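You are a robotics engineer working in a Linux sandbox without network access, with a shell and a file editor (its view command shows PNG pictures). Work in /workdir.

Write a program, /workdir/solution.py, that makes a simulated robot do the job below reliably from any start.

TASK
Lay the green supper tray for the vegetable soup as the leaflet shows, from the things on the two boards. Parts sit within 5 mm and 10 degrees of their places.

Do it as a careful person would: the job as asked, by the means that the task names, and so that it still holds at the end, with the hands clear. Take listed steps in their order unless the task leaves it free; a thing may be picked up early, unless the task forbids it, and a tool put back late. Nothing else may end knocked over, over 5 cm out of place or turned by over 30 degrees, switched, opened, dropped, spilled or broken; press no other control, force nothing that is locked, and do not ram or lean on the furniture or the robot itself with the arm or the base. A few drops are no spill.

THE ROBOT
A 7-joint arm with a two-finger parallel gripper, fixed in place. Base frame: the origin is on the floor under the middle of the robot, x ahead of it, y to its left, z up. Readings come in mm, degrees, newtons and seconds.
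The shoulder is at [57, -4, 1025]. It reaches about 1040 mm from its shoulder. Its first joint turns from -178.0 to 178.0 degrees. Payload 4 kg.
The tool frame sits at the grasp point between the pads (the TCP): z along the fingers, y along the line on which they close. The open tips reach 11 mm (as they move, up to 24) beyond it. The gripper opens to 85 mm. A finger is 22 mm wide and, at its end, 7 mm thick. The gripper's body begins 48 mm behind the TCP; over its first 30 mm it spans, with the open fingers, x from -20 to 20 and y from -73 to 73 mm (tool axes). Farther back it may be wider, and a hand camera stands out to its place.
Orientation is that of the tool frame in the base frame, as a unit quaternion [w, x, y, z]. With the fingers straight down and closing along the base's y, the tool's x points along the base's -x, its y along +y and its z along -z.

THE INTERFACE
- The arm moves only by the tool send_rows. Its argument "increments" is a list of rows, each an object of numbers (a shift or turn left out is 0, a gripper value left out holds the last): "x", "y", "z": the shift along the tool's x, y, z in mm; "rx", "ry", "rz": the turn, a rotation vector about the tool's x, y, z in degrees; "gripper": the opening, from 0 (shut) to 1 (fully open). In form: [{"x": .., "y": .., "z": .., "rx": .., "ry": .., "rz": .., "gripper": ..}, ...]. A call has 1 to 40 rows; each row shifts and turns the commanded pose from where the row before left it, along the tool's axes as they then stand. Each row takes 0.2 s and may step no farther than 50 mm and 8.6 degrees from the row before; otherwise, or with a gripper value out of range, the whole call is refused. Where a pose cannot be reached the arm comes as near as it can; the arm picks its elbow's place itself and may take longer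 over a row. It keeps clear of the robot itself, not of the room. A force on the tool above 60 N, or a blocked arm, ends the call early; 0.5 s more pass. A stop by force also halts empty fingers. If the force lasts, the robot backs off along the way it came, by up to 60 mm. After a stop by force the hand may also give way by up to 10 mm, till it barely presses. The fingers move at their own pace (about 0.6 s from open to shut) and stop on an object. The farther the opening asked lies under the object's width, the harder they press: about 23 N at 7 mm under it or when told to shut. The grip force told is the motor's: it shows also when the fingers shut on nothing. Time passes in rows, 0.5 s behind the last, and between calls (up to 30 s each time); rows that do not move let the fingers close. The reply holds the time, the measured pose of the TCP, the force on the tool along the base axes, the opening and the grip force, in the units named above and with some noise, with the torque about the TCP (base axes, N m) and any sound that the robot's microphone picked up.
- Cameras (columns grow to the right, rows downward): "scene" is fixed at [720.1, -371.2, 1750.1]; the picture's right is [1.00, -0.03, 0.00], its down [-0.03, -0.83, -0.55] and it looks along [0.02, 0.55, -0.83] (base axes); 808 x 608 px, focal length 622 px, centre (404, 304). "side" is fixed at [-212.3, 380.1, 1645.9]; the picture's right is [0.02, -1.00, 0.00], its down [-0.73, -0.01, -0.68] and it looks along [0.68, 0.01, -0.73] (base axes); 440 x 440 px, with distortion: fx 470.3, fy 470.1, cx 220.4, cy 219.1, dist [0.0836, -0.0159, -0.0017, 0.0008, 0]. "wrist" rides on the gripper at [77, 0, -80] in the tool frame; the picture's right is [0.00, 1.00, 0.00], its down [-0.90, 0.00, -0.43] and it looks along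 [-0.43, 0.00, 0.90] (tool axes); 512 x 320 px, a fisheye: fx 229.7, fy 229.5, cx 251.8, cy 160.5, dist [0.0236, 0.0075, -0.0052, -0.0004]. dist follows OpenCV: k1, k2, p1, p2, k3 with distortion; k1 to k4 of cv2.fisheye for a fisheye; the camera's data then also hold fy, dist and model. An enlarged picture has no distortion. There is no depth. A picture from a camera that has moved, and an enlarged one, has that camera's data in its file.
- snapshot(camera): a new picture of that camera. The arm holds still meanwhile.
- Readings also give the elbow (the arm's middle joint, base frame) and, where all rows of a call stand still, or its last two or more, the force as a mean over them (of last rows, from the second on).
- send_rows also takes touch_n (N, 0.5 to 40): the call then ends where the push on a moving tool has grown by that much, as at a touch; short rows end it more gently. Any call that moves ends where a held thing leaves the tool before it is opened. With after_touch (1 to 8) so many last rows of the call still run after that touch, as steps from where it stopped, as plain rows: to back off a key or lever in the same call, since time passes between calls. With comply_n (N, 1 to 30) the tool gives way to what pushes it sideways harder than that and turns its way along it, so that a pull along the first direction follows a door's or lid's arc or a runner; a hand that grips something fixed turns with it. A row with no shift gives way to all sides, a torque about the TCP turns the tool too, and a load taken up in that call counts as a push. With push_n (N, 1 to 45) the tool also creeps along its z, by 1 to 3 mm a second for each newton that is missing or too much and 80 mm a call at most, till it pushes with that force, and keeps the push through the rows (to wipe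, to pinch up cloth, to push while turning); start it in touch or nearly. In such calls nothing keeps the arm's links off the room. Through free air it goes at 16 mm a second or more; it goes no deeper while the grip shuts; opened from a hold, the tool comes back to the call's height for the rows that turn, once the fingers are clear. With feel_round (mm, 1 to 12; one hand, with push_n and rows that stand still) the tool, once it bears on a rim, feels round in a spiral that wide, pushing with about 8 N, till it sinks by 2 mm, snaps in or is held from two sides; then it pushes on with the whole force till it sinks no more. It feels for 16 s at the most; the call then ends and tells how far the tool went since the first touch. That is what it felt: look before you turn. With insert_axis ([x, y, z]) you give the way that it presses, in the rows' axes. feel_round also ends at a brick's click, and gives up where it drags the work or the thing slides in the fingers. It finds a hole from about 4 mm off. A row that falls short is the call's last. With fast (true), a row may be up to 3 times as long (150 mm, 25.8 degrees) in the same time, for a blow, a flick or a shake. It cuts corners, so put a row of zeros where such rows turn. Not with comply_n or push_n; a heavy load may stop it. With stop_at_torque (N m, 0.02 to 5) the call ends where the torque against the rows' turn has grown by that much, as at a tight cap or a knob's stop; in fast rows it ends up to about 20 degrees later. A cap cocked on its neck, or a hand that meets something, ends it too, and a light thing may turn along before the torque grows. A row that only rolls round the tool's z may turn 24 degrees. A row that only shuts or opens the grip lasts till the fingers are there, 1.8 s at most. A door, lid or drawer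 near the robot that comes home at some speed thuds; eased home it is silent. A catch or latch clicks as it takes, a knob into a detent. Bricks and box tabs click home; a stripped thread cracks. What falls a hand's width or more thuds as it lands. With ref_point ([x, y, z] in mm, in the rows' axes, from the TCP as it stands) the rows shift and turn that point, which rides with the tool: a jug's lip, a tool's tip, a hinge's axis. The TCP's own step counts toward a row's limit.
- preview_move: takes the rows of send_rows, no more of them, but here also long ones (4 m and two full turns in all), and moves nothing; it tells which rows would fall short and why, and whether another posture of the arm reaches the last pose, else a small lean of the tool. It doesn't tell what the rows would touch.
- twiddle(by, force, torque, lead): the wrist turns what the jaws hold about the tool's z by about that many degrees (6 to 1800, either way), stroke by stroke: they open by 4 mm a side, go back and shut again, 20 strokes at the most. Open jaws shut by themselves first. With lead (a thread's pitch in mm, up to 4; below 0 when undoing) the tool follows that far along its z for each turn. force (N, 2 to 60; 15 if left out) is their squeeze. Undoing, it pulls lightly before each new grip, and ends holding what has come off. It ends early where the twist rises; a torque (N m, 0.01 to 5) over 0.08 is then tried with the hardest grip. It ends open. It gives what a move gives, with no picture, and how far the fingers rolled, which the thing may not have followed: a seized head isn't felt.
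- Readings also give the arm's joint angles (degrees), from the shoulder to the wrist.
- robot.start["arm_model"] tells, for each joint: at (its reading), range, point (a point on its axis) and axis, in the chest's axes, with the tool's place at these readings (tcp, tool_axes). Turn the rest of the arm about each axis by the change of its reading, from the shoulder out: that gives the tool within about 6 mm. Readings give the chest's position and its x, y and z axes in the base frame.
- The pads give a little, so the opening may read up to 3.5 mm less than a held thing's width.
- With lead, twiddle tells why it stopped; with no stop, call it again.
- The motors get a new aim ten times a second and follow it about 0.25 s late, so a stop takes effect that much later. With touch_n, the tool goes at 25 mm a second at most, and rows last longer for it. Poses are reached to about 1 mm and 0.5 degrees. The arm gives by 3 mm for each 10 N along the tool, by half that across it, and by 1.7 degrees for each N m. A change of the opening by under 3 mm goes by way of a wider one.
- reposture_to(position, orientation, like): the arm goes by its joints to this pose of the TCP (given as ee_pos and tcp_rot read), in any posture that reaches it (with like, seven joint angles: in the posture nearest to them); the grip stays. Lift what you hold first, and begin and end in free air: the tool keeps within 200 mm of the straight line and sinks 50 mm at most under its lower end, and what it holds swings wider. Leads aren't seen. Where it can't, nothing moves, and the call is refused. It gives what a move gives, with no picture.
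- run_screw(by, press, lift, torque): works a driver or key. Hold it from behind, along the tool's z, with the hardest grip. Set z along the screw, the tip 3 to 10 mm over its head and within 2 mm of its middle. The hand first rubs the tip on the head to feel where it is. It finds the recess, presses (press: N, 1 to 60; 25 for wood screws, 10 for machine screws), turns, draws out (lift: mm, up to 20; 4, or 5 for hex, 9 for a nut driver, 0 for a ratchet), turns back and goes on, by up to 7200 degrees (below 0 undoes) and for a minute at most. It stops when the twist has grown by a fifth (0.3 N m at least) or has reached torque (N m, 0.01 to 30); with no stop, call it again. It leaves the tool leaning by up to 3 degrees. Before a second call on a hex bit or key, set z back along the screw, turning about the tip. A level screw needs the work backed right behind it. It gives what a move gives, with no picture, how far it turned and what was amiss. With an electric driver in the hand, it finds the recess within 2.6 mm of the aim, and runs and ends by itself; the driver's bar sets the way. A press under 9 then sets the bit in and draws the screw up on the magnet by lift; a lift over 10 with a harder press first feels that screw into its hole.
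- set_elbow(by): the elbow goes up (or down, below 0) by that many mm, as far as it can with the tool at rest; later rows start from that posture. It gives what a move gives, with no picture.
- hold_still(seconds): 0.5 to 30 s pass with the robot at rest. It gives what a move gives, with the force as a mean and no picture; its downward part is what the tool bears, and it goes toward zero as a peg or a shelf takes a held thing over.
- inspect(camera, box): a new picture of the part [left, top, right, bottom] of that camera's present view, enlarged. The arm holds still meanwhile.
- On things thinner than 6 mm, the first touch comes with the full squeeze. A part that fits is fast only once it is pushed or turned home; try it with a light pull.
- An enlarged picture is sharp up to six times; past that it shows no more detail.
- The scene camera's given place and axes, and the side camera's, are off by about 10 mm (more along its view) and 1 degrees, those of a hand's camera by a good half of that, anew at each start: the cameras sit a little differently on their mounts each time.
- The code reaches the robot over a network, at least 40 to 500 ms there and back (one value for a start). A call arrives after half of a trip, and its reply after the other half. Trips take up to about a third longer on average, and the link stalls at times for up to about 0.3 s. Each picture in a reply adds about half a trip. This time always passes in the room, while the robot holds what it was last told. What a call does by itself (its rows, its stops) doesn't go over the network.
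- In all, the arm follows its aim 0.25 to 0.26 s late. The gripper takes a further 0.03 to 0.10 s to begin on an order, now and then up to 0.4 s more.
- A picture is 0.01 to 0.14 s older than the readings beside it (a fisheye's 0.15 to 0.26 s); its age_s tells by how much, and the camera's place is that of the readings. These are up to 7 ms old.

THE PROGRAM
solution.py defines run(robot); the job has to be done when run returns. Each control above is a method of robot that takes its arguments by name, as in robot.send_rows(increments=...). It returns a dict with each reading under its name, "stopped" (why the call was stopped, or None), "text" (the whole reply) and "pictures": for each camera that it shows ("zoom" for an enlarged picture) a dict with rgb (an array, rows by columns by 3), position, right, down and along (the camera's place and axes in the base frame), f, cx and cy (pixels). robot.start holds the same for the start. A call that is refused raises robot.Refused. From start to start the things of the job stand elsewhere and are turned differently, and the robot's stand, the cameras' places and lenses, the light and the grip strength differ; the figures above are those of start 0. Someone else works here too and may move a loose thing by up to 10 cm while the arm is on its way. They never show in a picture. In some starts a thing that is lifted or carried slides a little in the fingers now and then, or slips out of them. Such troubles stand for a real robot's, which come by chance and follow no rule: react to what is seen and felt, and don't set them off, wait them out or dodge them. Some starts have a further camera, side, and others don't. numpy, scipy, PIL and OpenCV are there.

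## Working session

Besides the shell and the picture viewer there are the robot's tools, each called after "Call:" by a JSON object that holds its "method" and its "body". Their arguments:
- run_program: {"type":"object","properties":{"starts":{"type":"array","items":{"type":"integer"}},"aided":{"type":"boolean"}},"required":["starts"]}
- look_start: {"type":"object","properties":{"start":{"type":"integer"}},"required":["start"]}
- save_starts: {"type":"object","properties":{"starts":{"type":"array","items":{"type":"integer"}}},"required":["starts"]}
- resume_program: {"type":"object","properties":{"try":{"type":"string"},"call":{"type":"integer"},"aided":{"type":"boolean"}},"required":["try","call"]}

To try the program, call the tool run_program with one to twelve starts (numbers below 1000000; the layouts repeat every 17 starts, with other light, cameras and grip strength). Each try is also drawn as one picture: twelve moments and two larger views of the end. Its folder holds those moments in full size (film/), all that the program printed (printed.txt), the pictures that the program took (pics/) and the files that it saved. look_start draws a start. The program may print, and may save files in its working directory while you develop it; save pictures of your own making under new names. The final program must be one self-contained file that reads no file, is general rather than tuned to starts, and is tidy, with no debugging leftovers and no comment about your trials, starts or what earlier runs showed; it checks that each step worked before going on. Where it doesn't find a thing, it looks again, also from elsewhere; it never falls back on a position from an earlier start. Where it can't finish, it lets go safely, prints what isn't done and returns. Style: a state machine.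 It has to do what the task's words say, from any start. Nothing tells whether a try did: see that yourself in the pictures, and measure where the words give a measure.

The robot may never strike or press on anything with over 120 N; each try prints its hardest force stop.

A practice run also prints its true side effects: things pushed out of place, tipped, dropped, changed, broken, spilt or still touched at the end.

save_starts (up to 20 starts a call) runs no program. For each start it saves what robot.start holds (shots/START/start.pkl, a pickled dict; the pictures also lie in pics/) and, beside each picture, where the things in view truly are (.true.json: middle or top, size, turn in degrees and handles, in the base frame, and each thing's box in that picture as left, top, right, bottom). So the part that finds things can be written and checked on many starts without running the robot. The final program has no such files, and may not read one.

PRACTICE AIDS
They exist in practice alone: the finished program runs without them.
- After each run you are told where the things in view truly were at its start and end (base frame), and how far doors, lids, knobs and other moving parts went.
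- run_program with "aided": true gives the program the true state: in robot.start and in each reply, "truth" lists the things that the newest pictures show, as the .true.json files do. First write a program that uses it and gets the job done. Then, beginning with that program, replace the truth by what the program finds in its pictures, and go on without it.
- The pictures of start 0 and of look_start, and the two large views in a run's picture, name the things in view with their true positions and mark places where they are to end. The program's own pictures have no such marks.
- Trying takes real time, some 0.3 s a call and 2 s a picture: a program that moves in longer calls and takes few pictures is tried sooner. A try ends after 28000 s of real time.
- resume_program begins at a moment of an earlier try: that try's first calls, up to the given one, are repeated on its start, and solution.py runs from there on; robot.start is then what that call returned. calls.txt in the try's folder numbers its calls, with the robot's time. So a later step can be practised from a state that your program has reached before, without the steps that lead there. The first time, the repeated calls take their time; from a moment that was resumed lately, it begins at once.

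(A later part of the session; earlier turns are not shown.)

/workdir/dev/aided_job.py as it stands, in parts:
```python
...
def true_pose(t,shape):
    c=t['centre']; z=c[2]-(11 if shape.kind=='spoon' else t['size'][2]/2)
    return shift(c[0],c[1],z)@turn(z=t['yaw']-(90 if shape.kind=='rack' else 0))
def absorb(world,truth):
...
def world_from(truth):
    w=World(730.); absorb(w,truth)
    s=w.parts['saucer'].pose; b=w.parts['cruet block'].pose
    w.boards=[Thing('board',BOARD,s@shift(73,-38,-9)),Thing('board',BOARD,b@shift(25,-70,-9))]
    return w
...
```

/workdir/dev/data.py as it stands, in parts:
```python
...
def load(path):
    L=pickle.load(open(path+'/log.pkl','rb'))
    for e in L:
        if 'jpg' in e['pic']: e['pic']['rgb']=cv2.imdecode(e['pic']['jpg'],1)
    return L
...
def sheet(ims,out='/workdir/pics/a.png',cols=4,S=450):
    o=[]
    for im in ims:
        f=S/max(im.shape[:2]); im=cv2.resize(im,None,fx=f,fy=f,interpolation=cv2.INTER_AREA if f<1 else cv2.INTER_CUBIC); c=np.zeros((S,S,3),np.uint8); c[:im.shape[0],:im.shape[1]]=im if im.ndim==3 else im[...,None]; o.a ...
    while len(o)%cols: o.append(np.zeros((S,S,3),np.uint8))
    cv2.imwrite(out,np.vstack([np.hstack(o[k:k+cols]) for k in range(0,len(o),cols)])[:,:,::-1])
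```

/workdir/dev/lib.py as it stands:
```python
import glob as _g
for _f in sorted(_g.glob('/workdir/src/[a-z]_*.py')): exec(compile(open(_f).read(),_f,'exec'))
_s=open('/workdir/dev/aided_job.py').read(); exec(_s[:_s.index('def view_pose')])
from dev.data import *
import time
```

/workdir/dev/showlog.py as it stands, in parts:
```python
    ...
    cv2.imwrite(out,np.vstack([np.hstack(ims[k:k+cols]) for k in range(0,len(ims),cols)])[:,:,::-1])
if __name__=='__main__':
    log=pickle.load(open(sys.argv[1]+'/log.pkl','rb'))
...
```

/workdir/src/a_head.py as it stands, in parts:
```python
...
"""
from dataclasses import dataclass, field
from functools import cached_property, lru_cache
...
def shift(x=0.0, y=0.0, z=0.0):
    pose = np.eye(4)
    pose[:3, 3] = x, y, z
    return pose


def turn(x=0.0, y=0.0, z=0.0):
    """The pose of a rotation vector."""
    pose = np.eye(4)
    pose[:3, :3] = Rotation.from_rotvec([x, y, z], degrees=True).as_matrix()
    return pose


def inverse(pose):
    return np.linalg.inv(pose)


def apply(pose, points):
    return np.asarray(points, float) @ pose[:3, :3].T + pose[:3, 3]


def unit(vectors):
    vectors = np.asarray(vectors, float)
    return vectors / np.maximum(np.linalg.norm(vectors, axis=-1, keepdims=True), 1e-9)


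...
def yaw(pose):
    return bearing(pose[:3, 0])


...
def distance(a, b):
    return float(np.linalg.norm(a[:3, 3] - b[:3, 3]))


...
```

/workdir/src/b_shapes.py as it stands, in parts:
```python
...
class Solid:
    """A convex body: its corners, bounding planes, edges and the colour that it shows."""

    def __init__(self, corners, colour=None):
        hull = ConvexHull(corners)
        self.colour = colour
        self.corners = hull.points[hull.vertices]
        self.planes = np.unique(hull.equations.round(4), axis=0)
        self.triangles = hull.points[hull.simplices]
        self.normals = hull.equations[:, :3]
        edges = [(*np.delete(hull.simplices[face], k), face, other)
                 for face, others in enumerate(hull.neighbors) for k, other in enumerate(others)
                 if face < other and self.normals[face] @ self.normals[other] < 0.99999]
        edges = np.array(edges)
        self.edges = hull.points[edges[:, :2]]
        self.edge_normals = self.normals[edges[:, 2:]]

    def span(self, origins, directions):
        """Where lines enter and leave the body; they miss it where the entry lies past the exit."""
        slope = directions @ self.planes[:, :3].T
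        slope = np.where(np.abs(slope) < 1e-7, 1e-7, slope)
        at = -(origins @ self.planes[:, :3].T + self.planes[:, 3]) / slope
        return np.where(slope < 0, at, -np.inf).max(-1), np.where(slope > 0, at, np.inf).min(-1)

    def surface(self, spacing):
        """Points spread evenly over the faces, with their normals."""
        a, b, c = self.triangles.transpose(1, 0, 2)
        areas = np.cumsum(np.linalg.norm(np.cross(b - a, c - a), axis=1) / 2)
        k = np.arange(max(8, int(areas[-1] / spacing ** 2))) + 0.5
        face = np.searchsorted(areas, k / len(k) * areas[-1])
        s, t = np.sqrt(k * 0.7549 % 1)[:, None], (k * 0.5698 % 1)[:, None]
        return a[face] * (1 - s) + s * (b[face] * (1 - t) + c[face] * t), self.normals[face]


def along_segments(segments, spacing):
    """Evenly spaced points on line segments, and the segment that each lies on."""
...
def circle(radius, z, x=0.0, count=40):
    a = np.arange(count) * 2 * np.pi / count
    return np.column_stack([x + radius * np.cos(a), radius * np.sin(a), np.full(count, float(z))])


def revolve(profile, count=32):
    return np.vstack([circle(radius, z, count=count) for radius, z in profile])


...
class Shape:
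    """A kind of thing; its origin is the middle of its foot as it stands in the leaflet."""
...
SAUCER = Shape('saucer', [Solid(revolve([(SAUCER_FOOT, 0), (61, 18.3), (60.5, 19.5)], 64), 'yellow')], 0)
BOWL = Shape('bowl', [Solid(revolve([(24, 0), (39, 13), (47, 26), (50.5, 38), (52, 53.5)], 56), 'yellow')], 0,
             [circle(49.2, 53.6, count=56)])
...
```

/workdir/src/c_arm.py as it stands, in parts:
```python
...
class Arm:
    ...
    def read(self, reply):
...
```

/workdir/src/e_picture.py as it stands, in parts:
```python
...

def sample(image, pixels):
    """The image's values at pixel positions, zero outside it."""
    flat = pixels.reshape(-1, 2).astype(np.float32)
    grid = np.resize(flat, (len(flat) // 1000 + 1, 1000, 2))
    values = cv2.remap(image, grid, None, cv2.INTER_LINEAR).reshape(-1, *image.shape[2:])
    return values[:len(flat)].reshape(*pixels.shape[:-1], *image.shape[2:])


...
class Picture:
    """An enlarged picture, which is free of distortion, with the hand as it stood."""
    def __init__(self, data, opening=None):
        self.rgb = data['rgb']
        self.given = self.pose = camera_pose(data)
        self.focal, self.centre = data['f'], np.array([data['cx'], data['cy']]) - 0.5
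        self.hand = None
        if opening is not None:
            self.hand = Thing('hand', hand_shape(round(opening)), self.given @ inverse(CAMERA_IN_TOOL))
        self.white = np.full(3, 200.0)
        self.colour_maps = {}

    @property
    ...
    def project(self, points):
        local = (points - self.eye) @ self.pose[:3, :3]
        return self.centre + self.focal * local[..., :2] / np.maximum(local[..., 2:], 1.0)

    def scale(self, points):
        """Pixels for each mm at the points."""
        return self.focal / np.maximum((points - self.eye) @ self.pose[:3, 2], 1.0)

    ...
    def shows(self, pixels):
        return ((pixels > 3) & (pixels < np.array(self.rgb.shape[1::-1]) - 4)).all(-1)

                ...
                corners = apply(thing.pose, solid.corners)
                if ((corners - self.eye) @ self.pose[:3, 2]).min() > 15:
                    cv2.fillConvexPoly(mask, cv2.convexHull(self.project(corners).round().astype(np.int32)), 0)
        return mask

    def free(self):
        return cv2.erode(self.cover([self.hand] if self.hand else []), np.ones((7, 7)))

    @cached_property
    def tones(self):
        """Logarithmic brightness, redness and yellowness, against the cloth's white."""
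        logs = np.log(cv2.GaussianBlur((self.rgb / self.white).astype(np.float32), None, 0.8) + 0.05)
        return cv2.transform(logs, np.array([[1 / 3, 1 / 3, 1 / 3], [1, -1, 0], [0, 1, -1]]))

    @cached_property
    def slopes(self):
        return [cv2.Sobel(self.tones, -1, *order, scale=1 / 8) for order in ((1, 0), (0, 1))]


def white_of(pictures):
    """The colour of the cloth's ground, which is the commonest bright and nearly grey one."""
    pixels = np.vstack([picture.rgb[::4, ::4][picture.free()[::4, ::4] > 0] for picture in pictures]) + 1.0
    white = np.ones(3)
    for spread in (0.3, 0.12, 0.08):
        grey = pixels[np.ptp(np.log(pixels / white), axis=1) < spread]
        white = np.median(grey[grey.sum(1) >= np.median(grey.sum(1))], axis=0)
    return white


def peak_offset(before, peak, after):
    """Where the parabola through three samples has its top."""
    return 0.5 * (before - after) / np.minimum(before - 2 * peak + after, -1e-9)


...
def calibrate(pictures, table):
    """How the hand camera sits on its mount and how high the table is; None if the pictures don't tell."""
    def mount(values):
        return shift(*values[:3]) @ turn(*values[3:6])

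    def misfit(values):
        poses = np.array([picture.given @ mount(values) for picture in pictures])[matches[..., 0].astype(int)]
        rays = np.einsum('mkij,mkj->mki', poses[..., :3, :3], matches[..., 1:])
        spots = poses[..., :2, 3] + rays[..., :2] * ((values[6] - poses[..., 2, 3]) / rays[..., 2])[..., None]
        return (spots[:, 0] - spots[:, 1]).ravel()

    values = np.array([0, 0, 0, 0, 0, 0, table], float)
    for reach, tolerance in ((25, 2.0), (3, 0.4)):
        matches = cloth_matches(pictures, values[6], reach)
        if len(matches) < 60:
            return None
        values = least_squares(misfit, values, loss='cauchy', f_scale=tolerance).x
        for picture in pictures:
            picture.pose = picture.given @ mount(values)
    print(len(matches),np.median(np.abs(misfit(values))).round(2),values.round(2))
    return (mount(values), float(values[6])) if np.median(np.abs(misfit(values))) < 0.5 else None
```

```bash
cd /workdir; python - <<'E'
p='src/e_picture.py'; s=open(p).read()
s=s.replace("    print(len(matches),np.median(np.abs(misfit(values))).round(2),values.round(2))\n","")
s=s.replace("    white = np.ones(3)\n","    pixels, white = pixels[pixels.max(1) < 254], np.ones(3)\n")
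open(p,'w').write(s)
p='src/b_shapes.py'; s=open(p).read()
s=s.replace('''    def __init__(self, corners, colour=None):
        hull = ConvexHull(corners)
        self.colour = colour
''','''    def __init__(self, corners, colour=None, top_colour=None):
        hull = ConvexHull(corners)
        self.colour, self.top_colour = colour, top_colour or colour
''')
s=s.replace('''        self.edge_normals = self.normals[edges[:, 2:]]
''','''        self.edge_normals = self.normals[edges[:, 2:]]
        self.creased = np.einsum('ij,ij->i', *self.edge_normals.transpose(1, 0, 2)) < 0.85
''')
s=s.replace('''    def span(self, origins, directions):
        """Where lines enter and leave the body; they miss it where the entry lies past the exit."""''','''    def span(self, origins, directions, grown=0.0):
        """Where lines enter and leave the body; they miss it where the entry lies past the exit."""''')
s=s.replace("at = -(origins @ self.planes[:, :3].T + self.planes[:, 3]) / slope","at = (grown - origins @ self.planes[:, :3].T - self.planes[:, 3]) / slope")
s=s.replace('''    def surface(self, spacing):''','''    def seen_edges(self, eye):
        """The edges that make its outline from there, and its creases on that side."""
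        facing = np.einsum('eij,ej->ei', self.edge_normals, eye - self.edges[:, 0]) > 0
        return self.edges[(facing[:, 0] != facing[:, 1]) | (facing[:, 0] & self.creased)]

    def surface(self, spacing):''')
s=s.replace("(50.5, 38), (52, 53.5)], 56), 'yellow')]","(50.5, 38), (52, 53.5)], 56), 'yellow', 'cream')]")
open(p,'w').write(s)
E
cat > src/f_fit.py <<'E'


# ---------------------------------------------------------------- fitting shapes to pictures

def hidden(thing, points, eye, grown):
    """Which points the thing hides from the eye."""
    back = inverse(thing.pose)
    points, eye = apply(back, points), apply(back, eye)
    directions = unit(eye - points)
    blocked = np.zeros(len(points), bool)
    near = np.linalg.norm(np.cross(thing.shape.middle - points, directions), axis=1) < thing.shape.radius + grown
    for solid in thing.shape.solids if near.any() else []:
        entry, leaving = solid.span(points[near], directions[near], grown)
        blocked[near] |= (leaving > np.maximum(entry, 1.0)) & (entry < np.linalg.norm(eye - points[near], axis=1))
    return blocked


def in_sight(thing, points, picture, others):
    """Which points, given in the thing's frame, neither it, nor others, nor the hand hide."""
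    points = apply(thing.pose, points)
    blocked = hidden(thing, points, picture.eye, -0.4) | ~picture.shows(picture.project(points))
    for other in [*others, *([picture.hand] if picture.hand else [])]:
        blocked |= hidden(other, points, picture.eye, 1.2)
    return ~blocked


def edge_points(thing, picture, count):
    """Points on the edges that a picture should show of a thing, and the edges' directions, in its frame."""
    eye = apply(inverse(thing.pose), picture.eye)
    segments = [np.stack([line, np.roll(line, 1, axis=0)], axis=1) for line in thing.shape.lines]
    segments = np.vstack(segments + [solid.seen_edges(eye) for solid in thing.shape.solids])
    points, k = along_segments(segments, np.linalg.norm(segments[:, 1] - segments[:, 0], axis=1).sum() / count)
    return points, unit(segments[k, 1] - segments[k, 0])


@lru_cache(maxsize=None)
def painted_points(shape):
    """Points on a shape's coloured faces, with their normals and colours."""
    points, normals, colours = [], [], []
    for solid in shape.solids:
        if solid.colour:
            on_faces, outward = solid.surface(shape.radius / 7)
            points.append(on_faces)
            normals.append(outward)
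            colours.append(np.where(outward[:, 2] > 0.95, solid.top_colour, solid.colour))
    return np.vstack(points), np.vstack(normals), np.concatenate(colours)


def face_points(thing, picture):
    """Painted points that face the camera, with their colours and their shares of the view."""
    points, normals, colours = painted_points(thing.shape)
    facing = np.einsum('ij,ij->i', normals, unit(apply(inverse(thing.pose), picture.eye) - points))
    return points[facing > 0.25], colours[facing > 0.25], facing[facing > 0.25]
E
cat >> dev/lib.py <<'E'
CAL=pickle.load(open('/workdir/dev/calib.pkl','rb'))
def full_pose(t,shape):
    return true_pose(t,shape)
def dataset(r):
    """yields (entry, picture, dict of true things)"""
    L=load(r); w,m,z=CAL[r]; world=world_from([t for e in L[:5] for t in e['truth']][::-1] if 0 else pickle.load(open(f"/workdir/shots/{int(r.split('start')[1])%17}/start.pkl",'rb')) and __import__('json').load(open(f"/workdir/shots/{int(r.split('start')[1])%17}/pics/000_scene.true.json"))['things'])
    for e in L:
        if e['tag']=='scene': continue
        p=Picture(e['pic'],e['gap']); p.pose=p.given@m; p.white=w
        absorb(world,e['truth']); yield e,p,world
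E
python - <<'E'
from dev.lib import *
import collections
S=collections.defaultdict(list)
for r in SURVEYS+FULL:
    for e,p,w in dataset(r):
        if not e['tag'].endswith(('survey','board','view','check','pre')) : continue
        if 'toast' in e['tag'] and 'check' in e['tag']: continue
        for th in list(w.parts.values())+[w.tray]+w.boards:
            if np.linalg.norm(th.middle-p.eye)>430 or not p.shows(p.project(th.middle)): continue
            pts,col,wt=face_points(th,p); ok=in_sight(th,pts,p,[o for o in w.parts.values() if o is not th])
            if not ok.any(): continue
            T=sample(p.tones,p.project(apply(th.pose,pts[ok])))
            for c in set(col[ok]): S[(str(c),th.shape.kind)].append(np.c_[T,wt[ok]][col[ok]==c])
D={k:np.vstack(v) for k,v in S.items()}; pickle.dump(D,open('/tmp/col.pkl','wb'))
for k,v in sorted(D.items()):
    v=v[np.random.rand(len(v))<v[:,3]]
    print(k,len(v),*[np.percentile(v[:,i],[10,25,50,75,90]).round(2) for i in range(3)])
E
```

```text
('almond', 'cruet') 442 [-0.88 -0.74 -0.53 -0.37 -0.26] [0.04 0.06 0.08 0.1  0.13] [0.35 0.5  0.64 0.7  0.75]
('beech', 'board') 4665 [-0.99 -0.72 -0.56 -0.43 -0.33] [0.17 0.19 0.21 0.23 0.25] [0.28 0.31 0.34 0.38 0.41]
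('black', 'pot') 1796 [-1.65 -1.47 -1.22 -0.96 -0.68] [-0.03 -0.    0.03  0.2   0.24] [0.   0.02 0.08 0.29 0.36]
('cream', 'bowl') 5515 [-0.59 -0.49 -0.3  -0.15 -0.04] [-0.    0.01  0.02  0.04  0.11] [0.08 0.09 0.11 0.14 0.42]
('green', 'tray') 4354 [-0.91 -0.7  -0.54 -0.37 -0.22] [-0.49 -0.44 -0.34 -0.25 -0.2 ] [0.08 0.1  0.13 0.16 0.18]
('navy', 'cruet') 408 [-1.66 -1.5  -1.29 -1.14 -0.94] [-0.16 -0.11 -0.05  0.02  0.11] [-0.29 -0.22 -0.1   0.03  0.24]
('olive', 'cruet') 806 [-1.51 -1.35 -1.17 -1.02 -0.84] [-0.34 -0.26 -0.14 -0.02  0.06] [0.15 0.28 0.45 0.69 0.84]
('purple', 'cruet') 146 [-1.62 -1.51 -1.23 -1.02 -0.87] [0.23 0.28 0.4  0.48 0.53] [-0.47 -0.35 -0.21 -0.04  0.29]
('red', 'cruet') 312 [-1.35 -1.12 -0.9  -0.72 -0.58] [0.27 0.39 0.48 0.52 0.55] [0.18 0.25 0.33 0.37 0.42]
('steel', 'rack') 4018 [-0.97 -0.73 -0.49 -0.26 -0.11] [-0.    0.01  0.02  0.04  0.1 ] [0.07 0.08 0.1  0.13 0.21]
('toast', 'toast') 2686 [-1.58 -1.07 -0.53 -0.41 -0.32] [0.2  0.23 0.26 0.32 0.39] [0.41 0.53 0.62 0.71 0.79]
('walnut', 'block') 2153 [-1.74 -1.37 -1.08 -0.9  -0.76] [0.14 0.2  0.25 0.28 0.32] [0.1  0.16 0.21 0.26 0.32]
('white', 'cruet') 209 [-0.51 -0.26 -0.05  0.08  0.17] [-0.01  0.    0.02  0.04  0.08] [0.04 0.05 0.06 0.1  0.15]
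('white', 'pot') 3142 [-0.84 -0.65 -0.36 -0.05  0.14] [-0.02 -0.    0.02  0.08  0.13] [0.06 0.07 0.1  0.16 0.24]
('yellow', 'bowl') 235 [-1.02 -0.93 -0.85 -0.76 -0.68] [0.19 0.2  0.22 0.23 0.25] [0.6  0.69 0.79 0.84 0.93]
('yellow', 'saucer') 4588 [-0.73 -0.64 -0.52 -0.42 -0.29] [0.15 0.17 0.18 0.19 0.2 ] [0.63 0.84 0.97 1.03 1.09]
('yellow', 'spoon') 929 [-0.9  -0.75 -0.58 -0.4  -0.21] [0.12 0.16 0.19 0.21 0.23] [0.44 0.69 0.91 1.03 1.16]
```

```bash
cd /workdir; python - <<'E'
p='src/e_picture.py'; s=open(p).read()
s=s.replace("""def sample(image, pixels):""","""# Brightness, redness and yellowness of each colour, and how widely each of the three varies.
COLOURS = {
    'almond': ((-0.55, 0.08, 0.62), (0.35, 0.06, 0.18)), 'beech': ((-0.6, 0.21, 0.34), (0.4, 0.05, 0.07)),
    'black': ((-1.4, 0.02, 0.06), (0.45, 0.08, 0.1)), 'cream': ((-0.3, 0.02, 0.11), (0.35, 0.04, 0.06)),
    'green': ((-0.6, -0.36, 0.13), (0.6, 0.15, 0.08)), 'navy': ((-1.3, -0.08, -0.15), (0.4, 0.1, 0.16)),
    'olive': ((-1.2, -0.2, 0.5), (0.4, 0.15, 0.28)), 'purple': ((-1.3, 0.42, -0.28), (0.4, 0.13, 0.2)),
    'red': ((-0.95, 0.48, 0.33), (0.4, 0.1, 0.1)), 'steel': ((-0.5, 0.02, 0.1), (0.45, 0.04, 0.06)),
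    'toast': ((-0.7, 0.28, 0.63), (0.7, 0.07, 0.13)), 'walnut': ((-1.15, 0.25, 0.21), (0.4, 0.07, 0.08)),
    'white': ((-0.15, 0.02, 0.09), (0.45, 0.05, 0.07)), 'yellow': ((-0.55, 0.19, 0.97), (0.4, 0.05, 0.22)),
}
CHANCE = 0.35    # how well a shape matches where there is no such thing
DIRECTIONS = 8


def sample(image, pixels):""")
s=s.replace("        self.colour_maps = {}\n","        self.maps = {}\n")
s=s.replace("""    def free(self):
""","""    @cached_property
    def free(self):
""").replace("picture.free()","picture.free")
s=s.replace("""        return [cv2.Sobel(self.tones, -1, *order, scale=1 / 8) for order in ((1, 0), (0, 1))]
""","""        \"\"\"The products xx, xy and yy of the tones' gradients.\"\"\"
        x, y = (cv2.Sobel(self.tones, -1, *order, scale=1 / 8) * np.float32([1, 1.8, 1.3]) for order in ((1, 0), (0, 1)))
        return np.dstack([(x * x).sum(2), (x * y).sum(2), (y * y).sum(2)])

    def colour_map(self, colour):
        \"\"\"How much better than chance each pixel matches a colour.\"\"\"
        if colour not in self.maps:
            self.maps[colour] = (colour_match(self.tones, colour) - CHANCE) * self.free
        return self.maps[colour]

    def edge_map(self, direction, slack):
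        \"\"\"How much better than chance an edge of that direction shows within so many pixels.\"\"\"
        if (direction, slack) not in self.maps:
            strength = edge_match(edge_contrast(self.slopes, direction * np.pi / DIRECTIONS)).astype(np.float32)
            near = cv2.dilate(strength, cv2.getStructuringElement(cv2.MORPH_ELLIPSE, (2 * slack + 1,) * 2))
            self.maps[direction, slack] = (cv2.GaussianBlur(near, None, slack / 2) - CHANCE) * self.free
        return self.maps[direction, slack]


def colour_match(tones, colour):
    middle, spread = np.float32(COLOURS[colour])
    return 1 / (1 + ((((tones - middle) / spread) ** 2).sum(-1) / 4) ** 2)


def edge_contrast(slopes, angle):
    \"\"\"The squared gradient across an edge that runs at this angle, less that along it.\"\"\"
    xx, xy, yy = np.moveaxis(slopes, -1, 0)
    along = xx * np.cos(angle) ** 2 + xy * np.sin(2 * angle) + yy * np.sin(angle) ** 2
    return np.maximum(xx + yy - 5 * along, 0)


def edge_match(contrast):
    return contrast / (contrast + 0.03 ** 2)
""")
open(p,'w').write(s)
E
cat >> src/f_fit.py <<'E'


def edge_angles(picture, points, tangents):
    step = picture.project(points + 0.1 * tangents) - picture.project(points)
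    return np.arctan2(step[..., 1], step[..., 0])


def rate_moves(thing, pictures, moves, slack):
    """Roughly how well the thing would match the pictures after each of some small moves."""
    scores = np.zeros(len(moves))
    for picture in pictures:
        def pixels(points):
            return picture.project(np.einsum('mij,nj->mni', moves[:, :3, :3], points) + moves[:, None, :3, 3])

        points, tangents = edge_points(thing, picture, 90)
        points = apply(thing.pose, points)
        seen = ~hidden(thing, points, picture.eye, -0.4)
        angles = edge_angles(picture, points, tangents @ thing.pose[:3, :3].T)
        directions = np.round(angles * DIRECTIONS / np.pi).astype(int) % DIRECTIONS
        radius = int(2 ** np.clip(np.round(np.log2(slack * picture.scale(thing.middle))), 0, 3))
        for direction in np.unique(directions[seen]):
            there = pixels(points[seen & (directions == direction)])
            scores += sample(picture.edge_map(direction, radius), there).sum(1) / seen.sum()
        points, colours, shares = face_points(thing, picture)
        points = apply(thing.pose, points)
        shares = shares * ~hidden(thing, points, picture.eye, -0.4)
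        for colour in np.unique(colours[shares > 0]):
            these = (colours == colour) & (shares > 0)
            scores += sample(picture.colour_map(colour), pixels(points[these])) @ shares[these] / shares.sum()
    return scores


class Edges:
    """The edges that a picture shows close to those expected of a thing."""

    def __init__(self, thing, picture, others, reach):
        points, tangents = edge_points(thing, picture, 320)
        expected = (~hidden(thing, apply(thing.pose, points), picture.eye, -0.4)).sum()
        seen = in_sight(thing, points, picture, others)
        self.share = seen.sum() / max(expected, 1)
        self.points, tangents = apply(thing.pose, points[seen]), tangents[seen] @ thing.pose[:3, :3].T
        self.across = unit(np.cross(tangents, self.points - picture.eye))
        self.pixel = 1 / picture.scale(thing.middle)
        step = min(0.6 * self.pixel, reach / 4)
        offsets = np.arange(-reach - step, reach + 2 * step, step)
        slopes = sample(picture.slopes, picture.project(self.points[:, None] + offsets[:, None] * self.across[:, None]))
        contrast = edge_contrast(slopes, edge_angles(picture, self.points, tangents)[:, None])
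        before, here, after = contrast[:, :-2], contrast[:, 1:-1], contrast[:, 2:]
        peaks = (here > before) & (here >= after)
        self.strengths = edge_match(here) * peaks
        self.offsets = offsets[1:-1] + step * np.where(peaks, peak_offset(before, here, after), 0)
        self.tolerance = float(np.hypot(0.45, 0.7 * self.pixel))

    def weights(self, expected, tolerance):
        return self.strengths * np.exp(-0.5 * ((self.offsets - expected) / tolerance) ** 2)


def moved_by(change, frame):
    """The move in the base frame that shifts and turns by six values in another frame."""
    return frame @ shift(*change[:3]) @ turn(*change[3:]) @ inverse(frame)


def refine(thing, pictures, others, spread, frame=None, change=(0,) * 6):
    """Fits the thing's pose to the pictures' edges.

    spread says how far it may well have shifted along and turned about the axes of frame.
    """
    frame = shift(*thing.middle) if frame is None else frame
    stiffness = np.diag(1 / np.maximum(spread, 1e-4) ** 2)
    change = np.array(change, float)
    for reach in (4.5, 3.0, 2.0):
        trial = replace(thing, pose=moved_by(change, frame) @ thing.pose)
        found = [Edges(trial, picture, others, reach) for picture in pictures]
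        pivot = apply(frame, change[:3])
        levers = [np.hstack([edges.across @ frame[:3, :3],
                             np.radians(np.cross(edges.points - pivot, edges.across)) @ frame[:3, :3]])
                  for edges in found]
        step = np.zeros(6)
        for looseness in np.geomspace(reach / 2, reach / 6, 7):
            system, pull = stiffness.copy(), -stiffness @ change
            for edges, lever in zip(found, levers):
                weights = edges.weights((lever @ step)[:, None], max(looseness, edges.tolerance))
                total = weights.sum(1) + 1e-9
                trust = total / (total + 0.25) * 0.4 / edges.tolerance ** 2
                system += lever.T @ (lever * trust[:, None])
                pull += lever.T @ (trust * (weights * edges.offsets).sum(1) / total)
            step = np.linalg.solve(system, pull)
        change += step
    return replace(thing, pose=moved_by(change, frame) @ thing.pose)


@dataclass
class Match:
    thing: Thing
    edges: float      # the share of its visible edges that the pictures bear out
    colour: float     # the same for its colours
    sight: float      # how much of it is in sight, summed over the pictures

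    @property
    def evidence(self):
        return self.sight * (self.edges + 0.6 * self.colour - 1.6 * CHANCE)


def judge(thing, pictures, others):
    edges = colour = sight = 1e-9
    for picture in pictures:
        found = Edges(thing, picture, others, 2.0)
        points, colours, shares = face_points(thing, picture)
        shares = shares * in_sight(thing, points, picture, others)
        if found.share > 0.1 and shares.any():
            tones = sample(picture.tones, picture.project(apply(thing.pose, points)))
            colour += found.share * sum(colour_match(tones[colours == name], name) @ shares[colours == name]
                                        for name in np.unique(colours)) / shares.sum()
            edges += found.share * found.weights(0, found.tolerance).max(1).mean()
            sight += found.share
    return Match(thing, edges / sight, colour / sight, sight)
E
sed -i 's/from dataclasses import dataclass, field/from dataclasses import dataclass, field, replace/' src/a_head.py
cat >> dev/lib.py <<'E'
def overlay(p,things,others=(),crop=None,up=1):
    im=cv2.resize(p.rgb,None,fx=up,fy=up,interpolation=cv2.INTER_CUBIC)
    for th in things:
        E=Edges(th,p,[o for o in others if o.name!=th.name],2.0); q=E.weights(0,E.tolerance).max(1) if len(E.points) else []
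        for (x,y),s in zip((p.project(E.points)+.5)*up-.5,q): cv2.circle(im,(int(x*8),int(y*8)),8,(int(255*(1-s)),int(255*s),255*(s<.3).item()),-1,cv2.LINE_AA,3)
    if crop is not None:
        c=(p.project(crop.middle)*up).astype(int); h=int(crop.shape.radius*1.25*p.scale(crop.middle)*up)
        im=cv2.getRectSubPix(im,(2*h,2*h),tuple(map(float,c)))
    return im
FLAT=(5,5,0,0,0,5)
E
cat > dev/t_refine.py <<'E'
from dev.lib import *
import collections
S=collections.defaultdict(list); t0=time.time(); n=0
for r in FULL[:6]:
    for e,p,w in dataset(r):
        k=e['tag'].split()[-1]; name=' '.join(e['tag'].split()[:-1])
        if k not in ('view','pre','around','check'): continue
        things=[w.parts[name]]+([w.tray] if k=='check' else [])
        if k=='check' and 'toast' in name and 'rack' not in name: things=things[1:]
        for th in things:
            if getattr(th,'t',{'tilt':0})['tilt'] not in (0,21,22,23): continue
            oth=[o for o in w.parts.values() if o is not th]
            st=replace(th,pose=shift(*np.random.uniform(-2,2,2))@th.pose)
            f=refine(st,[p],oth,(5,5,0,0,0,5*bool(th.shape.symmetry))); m=judge(f,[p],oth); n+=1
            d=inverse(th.pose)@f.pose
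            S[th.name if 'toast' not in th.name or 'rack' in th.name else 'toast',k].append([*d[:2,3],yaw(d),m.edges,m.colour,m.sight])
print((time.time()-t0)/n)
for k,v in sorted(S.items()):
    v=np.array(v); print(f'{k[0]:17s}{k[1]:7s}',len(v),'mean',v[:,:3].mean(0).round(1),'max',abs(v[:,:3]).max(0).round(1),'edge',v[:,3].min().round(2),v[:,3].mean().round(2),'col',v[:,4].min().round(2),v[:,4].mean().round(2),'sight',v[:,5].mean().round(2))
E
python -m dev.t_refine
```

```text
0.10918704405525662
almond oil cruet around  6 mean [ 0.2 -0.2 -0. ] max [2.4 0.7 0. ] edge 0.66 0.84 col 0.72 0.87 sight 0.45
almond oil cruet check   6 mean [ 0.1 -0.9 -0. ] max [0.5 1.6 0. ] edge 0.73 0.88 col 0.8 0.91 sight 0.5
almond oil cruet pre     6 mean [-0.2 -0.1 -0. ] max [2.1 0.7 0. ] edge 0.71 0.86 col 0.87 0.94 sight 0.5
almond oil cruet view    6 mean [ 0.1  0.1 -0. ] max [0.8 1.9 0. ] edge 0.7 0.86 col 0.78 0.91 sight 0.5
bowl             around  5 mean [0.  0.1 0. ] max [2.3 1.6 0. ] edge 0.66 0.81 col 0.75 0.87 sight 0.47
bowl             check   5 mean [-0.5  0.  -0. ] max [1.3 0.5 0. ] edge 0.73 0.87 col 0.84 0.91 sight 0.6
bowl             pre     5 mean [-0.2  0.5  0. ] max [0.7 2.3 0. ] edge 0.75 0.88 col 0.77 0.88 sight 0.5
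bowl             view    5 mean [-0.  -0.1 -0. ] max [1.4 1.1 0. ] edge 0.8 0.92 col 0.85 0.91 sight 0.6
cruet block      around  7 mean [ 0.1  0.4 -0. ] max [1.3 1.9 0.4] edge 0.84 0.92 col 0.59 0.78 sight 0.43
cruet block      check   6 mean [0.5 0.2 0. ] max [2.2 0.9 0.2] edge 0.88 0.95 col 0.65 0.84 sight 0.5
cruet block      pre     8 mean [-0.5  0.1 -0. ] max [2.7 1.1 0.4] edge 0.84 0.93 col 0.62 0.83 sight 0.42
cruet block      view    7 mean [0. 0. 0.] max [1.3 2.2 0.4] edge 0.83 0.91 col 0.53 0.75 sight 0.55
olive oil cruet  around  6 mean [-1.   0.1  0. ] max [2.2 2.5 0. ] edge 0.68 0.85 col 0.71 0.86 sight 0.45
olive oil cruet  check   6 mean [-0.6 -0.3 -0. ] max [1.5 1.9 0. ] edge 0.74 0.88 col 0.65 0.83 sight 0.5
olive oil cruet  pre     6 mean [-0.4  0.  -0. ] max [1.3 0.8 0. ] edge 0.76 0.89 col 0.65 0.84 sight 0.5
olive oil cruet  view    6 mean [-0.1 -0.3  0. ] max [2.4 1.7 0. ] edge 0.8 0.91 col 0.63 0.83 sight 0.5
pepper pot       around  6 mean [-0.6 -0.1  0. ] max [1.9 2.1 0. ] edge 0.78 0.9 col 0.25 0.63 sight 0.5
pepper pot       check   6 mean [0.  0.1 0. ] max [1.1 1.7 0. ] edge 0.75 0.88 col 0.7 0.86 sight 0.5
pepper pot       pre     6 mean [-0.1  0.5  0. ] max [1.4 2.  0. ] edge 0.83 0.92 col 0.35 0.69 sight 0.5
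pepper pot       view    6 mean [ 0.   0.7 -0. ] max [1.1 2.1 0. ] edge 0.72 0.87 col 0.59 0.8 sight 0.5
salt pot         around  6 mean [ 0.1 -0.3  0. ] max [1.8 1.2 0. ] edge 0.76 0.88 col 0.43 0.72 sight 0.5
salt pot         check   6 mean [-0.4 -0.3  0. ] max [1.5 1.9 0. ] edge 0.77 0.9 col 0.88 0.94 sight 0.5
salt pot         pre     6 mean [-0.4  0.3  0. ] max [1.9 0.7 0. ] edge 0.7 0.86 col 0.62 0.81 sight 0.5
salt pot         view    6 mean [-0.  0.  0.] max [1.8 1.6 0. ] edge 0.76 0.9 col 0.83 0.92 sight 0.5
saucer           around  6 mean [-0.9 -0.8 -0. ] max [2.8 2.5 0. ] edge 0.58 0.8 col 0.87 0.95 sight 0.45
saucer           check   5 mean [-0.8 -0.1 -0. ] max [2.  1.1 0. ] edge 0.82 0.93 col 0.88 0.94 sight 0.6
saucer           pre     8 mean [ 0.1 -0.9 -0. ] max [2.8 2.5 0. ] edge 0.48 0.76 col 0.84 0.94 sight 0.42
saucer           view    6 mean [ 0.2  0.4 -0. ] max [1.3 1.  0. ] edge 0.61 0.84 col 0.94 0.97 sight 0.5
spoon            around  4 mean [1.2 0.8 0.1] max [2.6 2.3 0.2] edge 0.72 0.8 col 0.67 0.76 sight 0.75
spoon            check   3 mean [1.5 0.3 0.4] max [1.7 0.8 0.7] edge 0.56 0.62 col 0.76 0.77 sight 1.0
spoon            pre     4 mean [ 1.1 -0.2  0. ] max [2.6 1.3 0.2] edge 0.74 0.82 col 0.76 0.83 sight 0.75
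spoon            view    4 mean [1.4 0.6 0.1] max [2.8 1.4 0.4] edge 0.76 0.83 col 0.73 0.8 sight 0.75
toast            around  12 mean [-0.2  0.2 -0.1] max [1.3 1.  0.4] edge 0.6 0.79 col 0.84 0.9 sight 0.75
toast            pre     12 mean [-0.  -0.1 -0.1] max [1.7 1.1 0.5] edge 0.64 0.8 col 0.85 0.9 sight 0.75
toast            view    12 mean [ 0.1  0.3 -0.1] max [1.7 2.3 0.5] edge 0.77 0.86 col 0.86 0.91 sight 0.75
toast rack       around  6 mean [ 0.  -0.1 -0. ] max [0.8 0.9 0.1] edge 0.61 0.81 col 0.87 0.94 sight 0.5
toast rack       check   4 mean [ 1.1 -0.1 -0. ] max [2.  0.7 0.5] edge 0.49 0.63 col 0.72 0.82 sight 0.75
toast rack       pre     6 mean [0.1 0.2 0. ] max [1.3 1.4 0.2] edge 0.57 0.8 col 0.89 0.95 sight 0.5
toast rack       view    6 mean [-0.1  0.1 -0. ] max [1.4 1.3 0.2] edge 0.55 0.78 col 0.88 0.95 sight 0.5
tray             check   60 mean [-0.3 -0.1 -0. ] max [2.8 2.2 0.9] edge 0.66 0.95 col 0.71 0.9 sight 0.25
```

```bash
cd /workdir; python - <<'E'
p='src/f_fit.py'; s=open(p).read()
s=s.replace("(entry < np.linalg.norm(eye - points[near], axis=1))","(entry < np.linalg.norm(eye - points[near], axis=1) - 25)")
s=s.replace("""    edges = colour = sight = 1e-9
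""","""    edges, colour, sight = 0.0, 0.0, 1e-9
""")
open(p,'w').write(s)
E
python -m dev.t_refine
```

```text
0.0796437445065833
almond oil cruet around  6 mean [-0.8 -0.5 -0. ] max [1.3 1.  0. ] edge 0.62 0.66 col 0.72 0.74 sight 0.9
almond oil cruet check   6 mean [ 0.2 -0.4 -0. ] max [0.4 0.7 0. ] edge 0.68 0.73 col 0.75 0.79 sight 1.0
almond oil cruet pre     6 mean [-0.4 -0.3 -0. ] max [0.8 0.6 0. ] edge 0.63 0.69 col 0.87 0.9 sight 1.0
almond oil cruet view    6 mean [-0.3  0.  -0. ] max [0.7 0.5 0. ] edge 0.68 0.71 col 0.76 0.8 sight 1.0
bowl             around  5 mean [-0.5 -0.4  0. ] max [1.  0.6 0. ] edge 0.66 0.7 col 0.75 0.77 sight 0.78
bowl             check   5 mean [-0.3 -0.1 -0. ] max [0.8 0.5 0. ] edge 0.58 0.75 col 0.84 0.85 sight 1.0
bowl             pre     5 mean [-0.4 -0.4  0. ] max [0.8 0.7 0. ] edge 0.74 0.79 col 0.77 0.82 sight 0.84
bowl             view    5 mean [-0.2 -0.2 -0. ] max [0.7 0.5 0. ] edge 0.76 0.85 col 0.85 0.85 sight 1.0
cruet block      around  7 mean [-0.2  0.1  0. ] max [0.9 0.6 0.5] edge 0.82 0.86 col 0.52 0.58 sight 0.76
cruet block      check   6 mean [-0.4  0.1 -0.1] max [1.  0.9 0.5] edge 0.83 0.88 col 0.65 0.68 sight 1.0
cruet block      pre     8 mean [-0.1  0.1  0.1] max [0.8 0.7 0.5] edge 0.82 0.85 col 0.4 0.59 sight 0.87
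cruet block      view    7 mean [-0.2  0.2  0. ] max [0.9 1.  0.4] edge 0.82 0.84 col 0.53 0.56 sight 0.95
olive oil cruet  around  6 mean [-0.9 -1.   0. ] max [1.2 1.6 0. ] edge 0.65 0.69 col 0.71 0.74 sight 0.89
olive oil cruet  check   6 mean [-0.2 -0.1 -0. ] max [0.7 0.6 0. ] edge 0.71 0.75 col 0.65 0.68 sight 1.0
olive oil cruet  pre     6 mean [-0.3 -0.4 -0. ] max [0.7 0.7 0. ] edge 0.7 0.75 col 0.65 0.68 sight 1.0
olive oil cruet  view    6 mean [-0.6 -0.   0. ] max [0.9 0.6 0. ] edge 0.73 0.8 col 0.61 0.64 sight 1.0
pepper pot       around  6 mean [-0.6 -0.3 -0. ] max [1.1 0.6 0. ] edge 0.78 0.81 col 0.25 0.29 sight 1.0
pepper pot       check   6 mean [-0.   0.1 -0. ] max [0.6 0.6 0. ] edge 0.71 0.74 col 0.7 0.72 sight 1.0
pepper pot       pre     6 mean [-0.5 -0.3 -0. ] max [0.8 0.9 0. ] edge 0.81 0.83 col 0.35 0.4 sight 1.0
pepper pot       view    6 mean [-0.4 -0.1 -0. ] max [0.7 0.8 0. ] edge 0.64 0.7 col 0.57 0.59 sight 1.0
salt pot         around  6 mean [-0.5 -0.2 -0. ] max [1.2 0.5 0. ] edge 0.73 0.76 col 0.43 0.46 sight 1.0
salt pot         check   6 mean [-0.2  0.   0. ] max [0.9 0.6 0. ] edge 0.66 0.76 col 0.88 0.9 sight 1.0
salt pot         pre     6 mean [-0.3  0.   0. ] max [0.9 0.5 0. ] edge 0.68 0.72 col 0.62 0.63 sight 1.0
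salt pot         view    6 mean [-0.5 -0.1  0. ] max [1.  0.5 0. ] edge 0.7 0.79 col 0.82 0.84 sight 1.0
saucer           around  6 mean [-0.4 -1.1 -0. ] max [2.8 1.6 0. ] edge 0.49 0.57 col 0.87 0.91 sight 0.9
saucer           check   5 mean [-0.4 -0.3 -0. ] max [0.7 0.7 0. ] edge 0.82 0.9 col 0.88 0.9 sight 1.0
saucer           pre     8 mean [ 0.9 -2.   0. ] max [2.8 3.  0. ] edge 0.42 0.59 col 0.84 0.92 sight 0.72
saucer           view    6 mean [-0.2  0.4 -0. ] max [0.8 0.6 0. ] edge 0.61 0.69 col 0.93 0.94 sight 1.0
spoon            around  4 mean [1.6 0.4 0.1] max [2.6 0.7 0.2] edge 0.71 0.73 col 0.67 0.69 sight 1.0
spoon            check   3 mean [1.5 0.3 0.4] max [1.7 0.8 0.7] edge 0.56 0.62 col 0.76 0.77 sight 1.0
spoon            pre     4 mean [ 1.7  0.3 -0. ] max [2.6 0.6 0.3] edge 0.74 0.75 col 0.76 0.78 sight 1.0
spoon            view    4 mean [2.  0.4 0.1] max [2.8 0.5 0.4] edge 0.76 0.77 col 0.73 0.74 sight 1.0
toast            around  12 mean [-0.1  0.2 -0.1] max [1.2 1.7 0.4] edge 0.0 0.65 col 0.0 0.79 sight 0.92
toast            pre     12 mean [-0.2  0.  -0.1] max [1.2 0.8 0.5] edge 0.0 0.66 col 0.0 0.8 sight 0.92
toast            view    12 mean [ 0.3 -0.  -0.1] max [3.9 1.6 0.5] edge 0.0 0.74 col 0.0 0.8 sight 0.92
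toast rack       around  6 mean [-0.6 -0.2 -0.1] max [1.  0.7 0.3] edge 0.58 0.61 col 0.87 0.89 sight 1.0
toast rack       check   4 mean [0.7 0.  0.1] max [1.1 0.7 0.5] edge 0.46 0.49 col 0.72 0.75 sight 1.0
toast rack       pre     6 mean [-0.4 -0.1 -0. ] max [1.  0.4 0.2] edge 0.57 0.61 col 0.89 0.91 sight 1.0
toast rack       view    6 mean [-0.  -0.1 -0.1] max [0.7 0.6 0.4] edge 0.48 0.54 col 0.88 0.9 sight 1.0
tray             check   60 mean [-0.4  0.4  0. ] max [2.7 2.2 0.6] edge 0.64 0.89 col 0.71 0.85 sight 0.43
```

```bash
cd /workdir; cat > dev/t_over.py <<'E'
from dev.lib import *
r=[x for x in FULL if x.endswith(sys.argv[1])][0]; ims=[]
for e,p,w in dataset(r):
    if e['tag'] in sys.argv[2:]:
        name=' '.join(e['tag'].split()[:-1]); th=w.parts[name]; oth=[o for o in w.parts.values() if o is not th]
        f=refine(th,[p],oth,(5,5,0,0,0,5*bool(th.shape.symmetry)))
        ims.append(overlay(p,[f],oth,f,2))
sheet(ims,cols=3,S=600)
E
python -m dev.t_over start1 "saucer pre" "toast rack pre" "toast rack check" "spoon pre" "middle toast pre" "olive oil cruet pre"
```

```text
(no output)
```

View /workdir/pics/a.png

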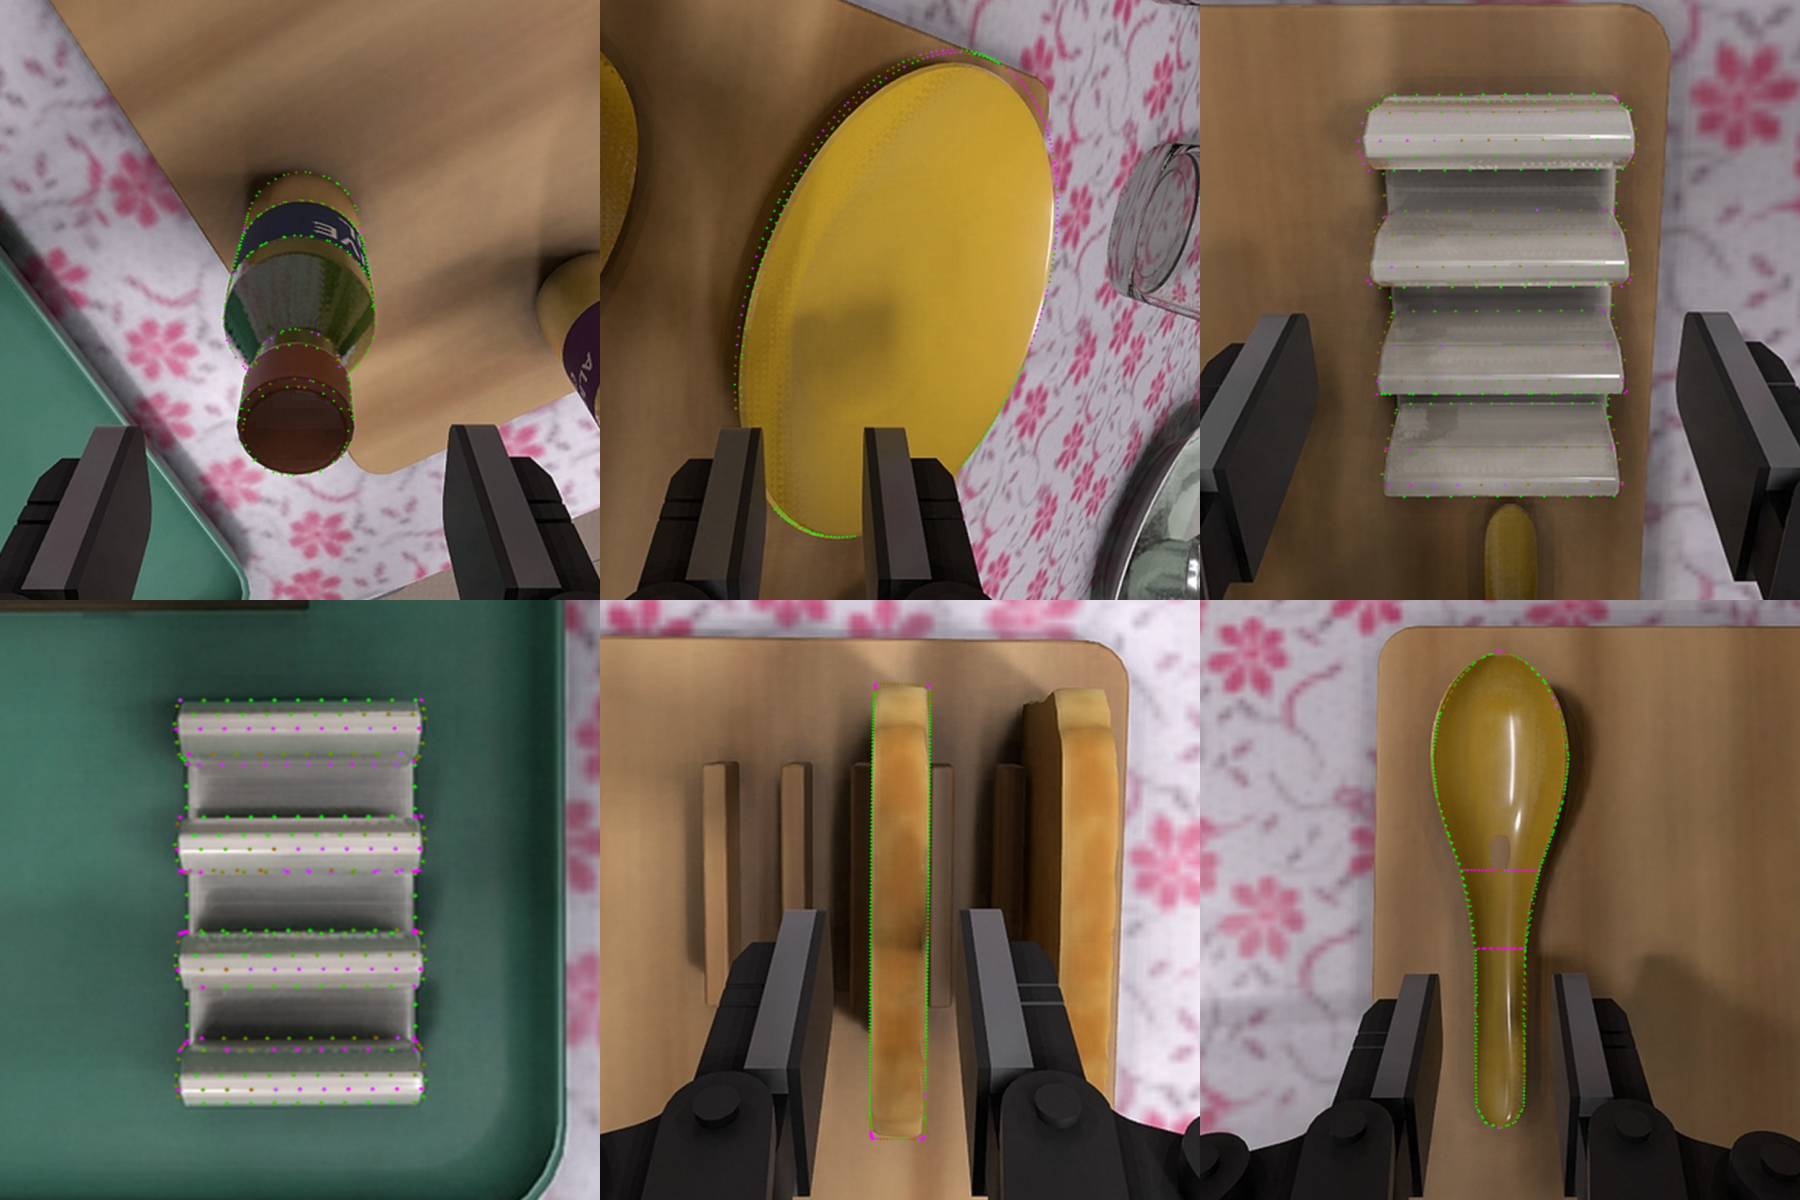

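```bash
cd /workdir; cat > dev/t_shape.py <<'E'
from dev.lib import *
from scipy.optimize import minimize
def groups(name):
    G=[]
    for r in FULL:
        cur=[]
        for e,p,w in dataset(r):
            if e['tag'] in (name+' view',name+' pre',name+' around'):
                th=w.parts[name]
                if th.t['tilt'] not in (0,23): continue
                if cur and distance(cur[0][1].pose,th.pose)>1.5: cur=[]
                cur.append((p,replace(th),[replace(o) for o in w.parts.values() if o is not th]))
            if e['tag']==name+' lifted' and cur: G.append(cur); cur=[]
    return G
def score(shape,G,free=(5,5,0,0,0,5)):
    s=[];D=[]
    for g in G:
        th=replace(g[0][1],shape=shape); P=[x[0] for x in g]; f=refine(th,P,g[0][2],free if shape.symmetry else (*free[:5],0))
        s.append(judge(f,P,g[0][2]).edges); D.append((inverse(th.pose)@f.pose)[:3,3])
    return np.mean(s).round(3),np.mean(D,0).round(2)
if __name__=='__main__':
    G=groups('saucer')
    for r in (60,60.5,61):
        print(r,[score(Shape('s',[Solid(revolve([(20,z-3),(r,z)],64),'yellow')],0),G)[0].item() for z in (15,16,17,18,19,20)])
    for r in (60.5,):
        print(score(Shape('s',[Solid(revolve([(20,15),(r,18)],64),'yellow')],0),G,(5,5,5,0,0,0)))
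E
python -m dev.t_shape; python - <<'E'
from dev.lib import *
ims=[]
for e,p,w in dataset(FULL[2]):
    if e['tag'] in ('saucer around','saucer over','saucer down'): ims.append(p.rgb)
sheet(ims,cols=3,S=640)
E
```

```text
60 [0.436, 0.521, 0.641, 0.73, 0.567, 0.512]
60.5 [0.491, 0.604, 0.733, 0.723, 0.551, 0.448]
61 [0.54, 0.698, 0.759, 0.607, 0.488, 0.458]
(np.float64(0.777), array([-0.24,  0.23, -0.62]))
```

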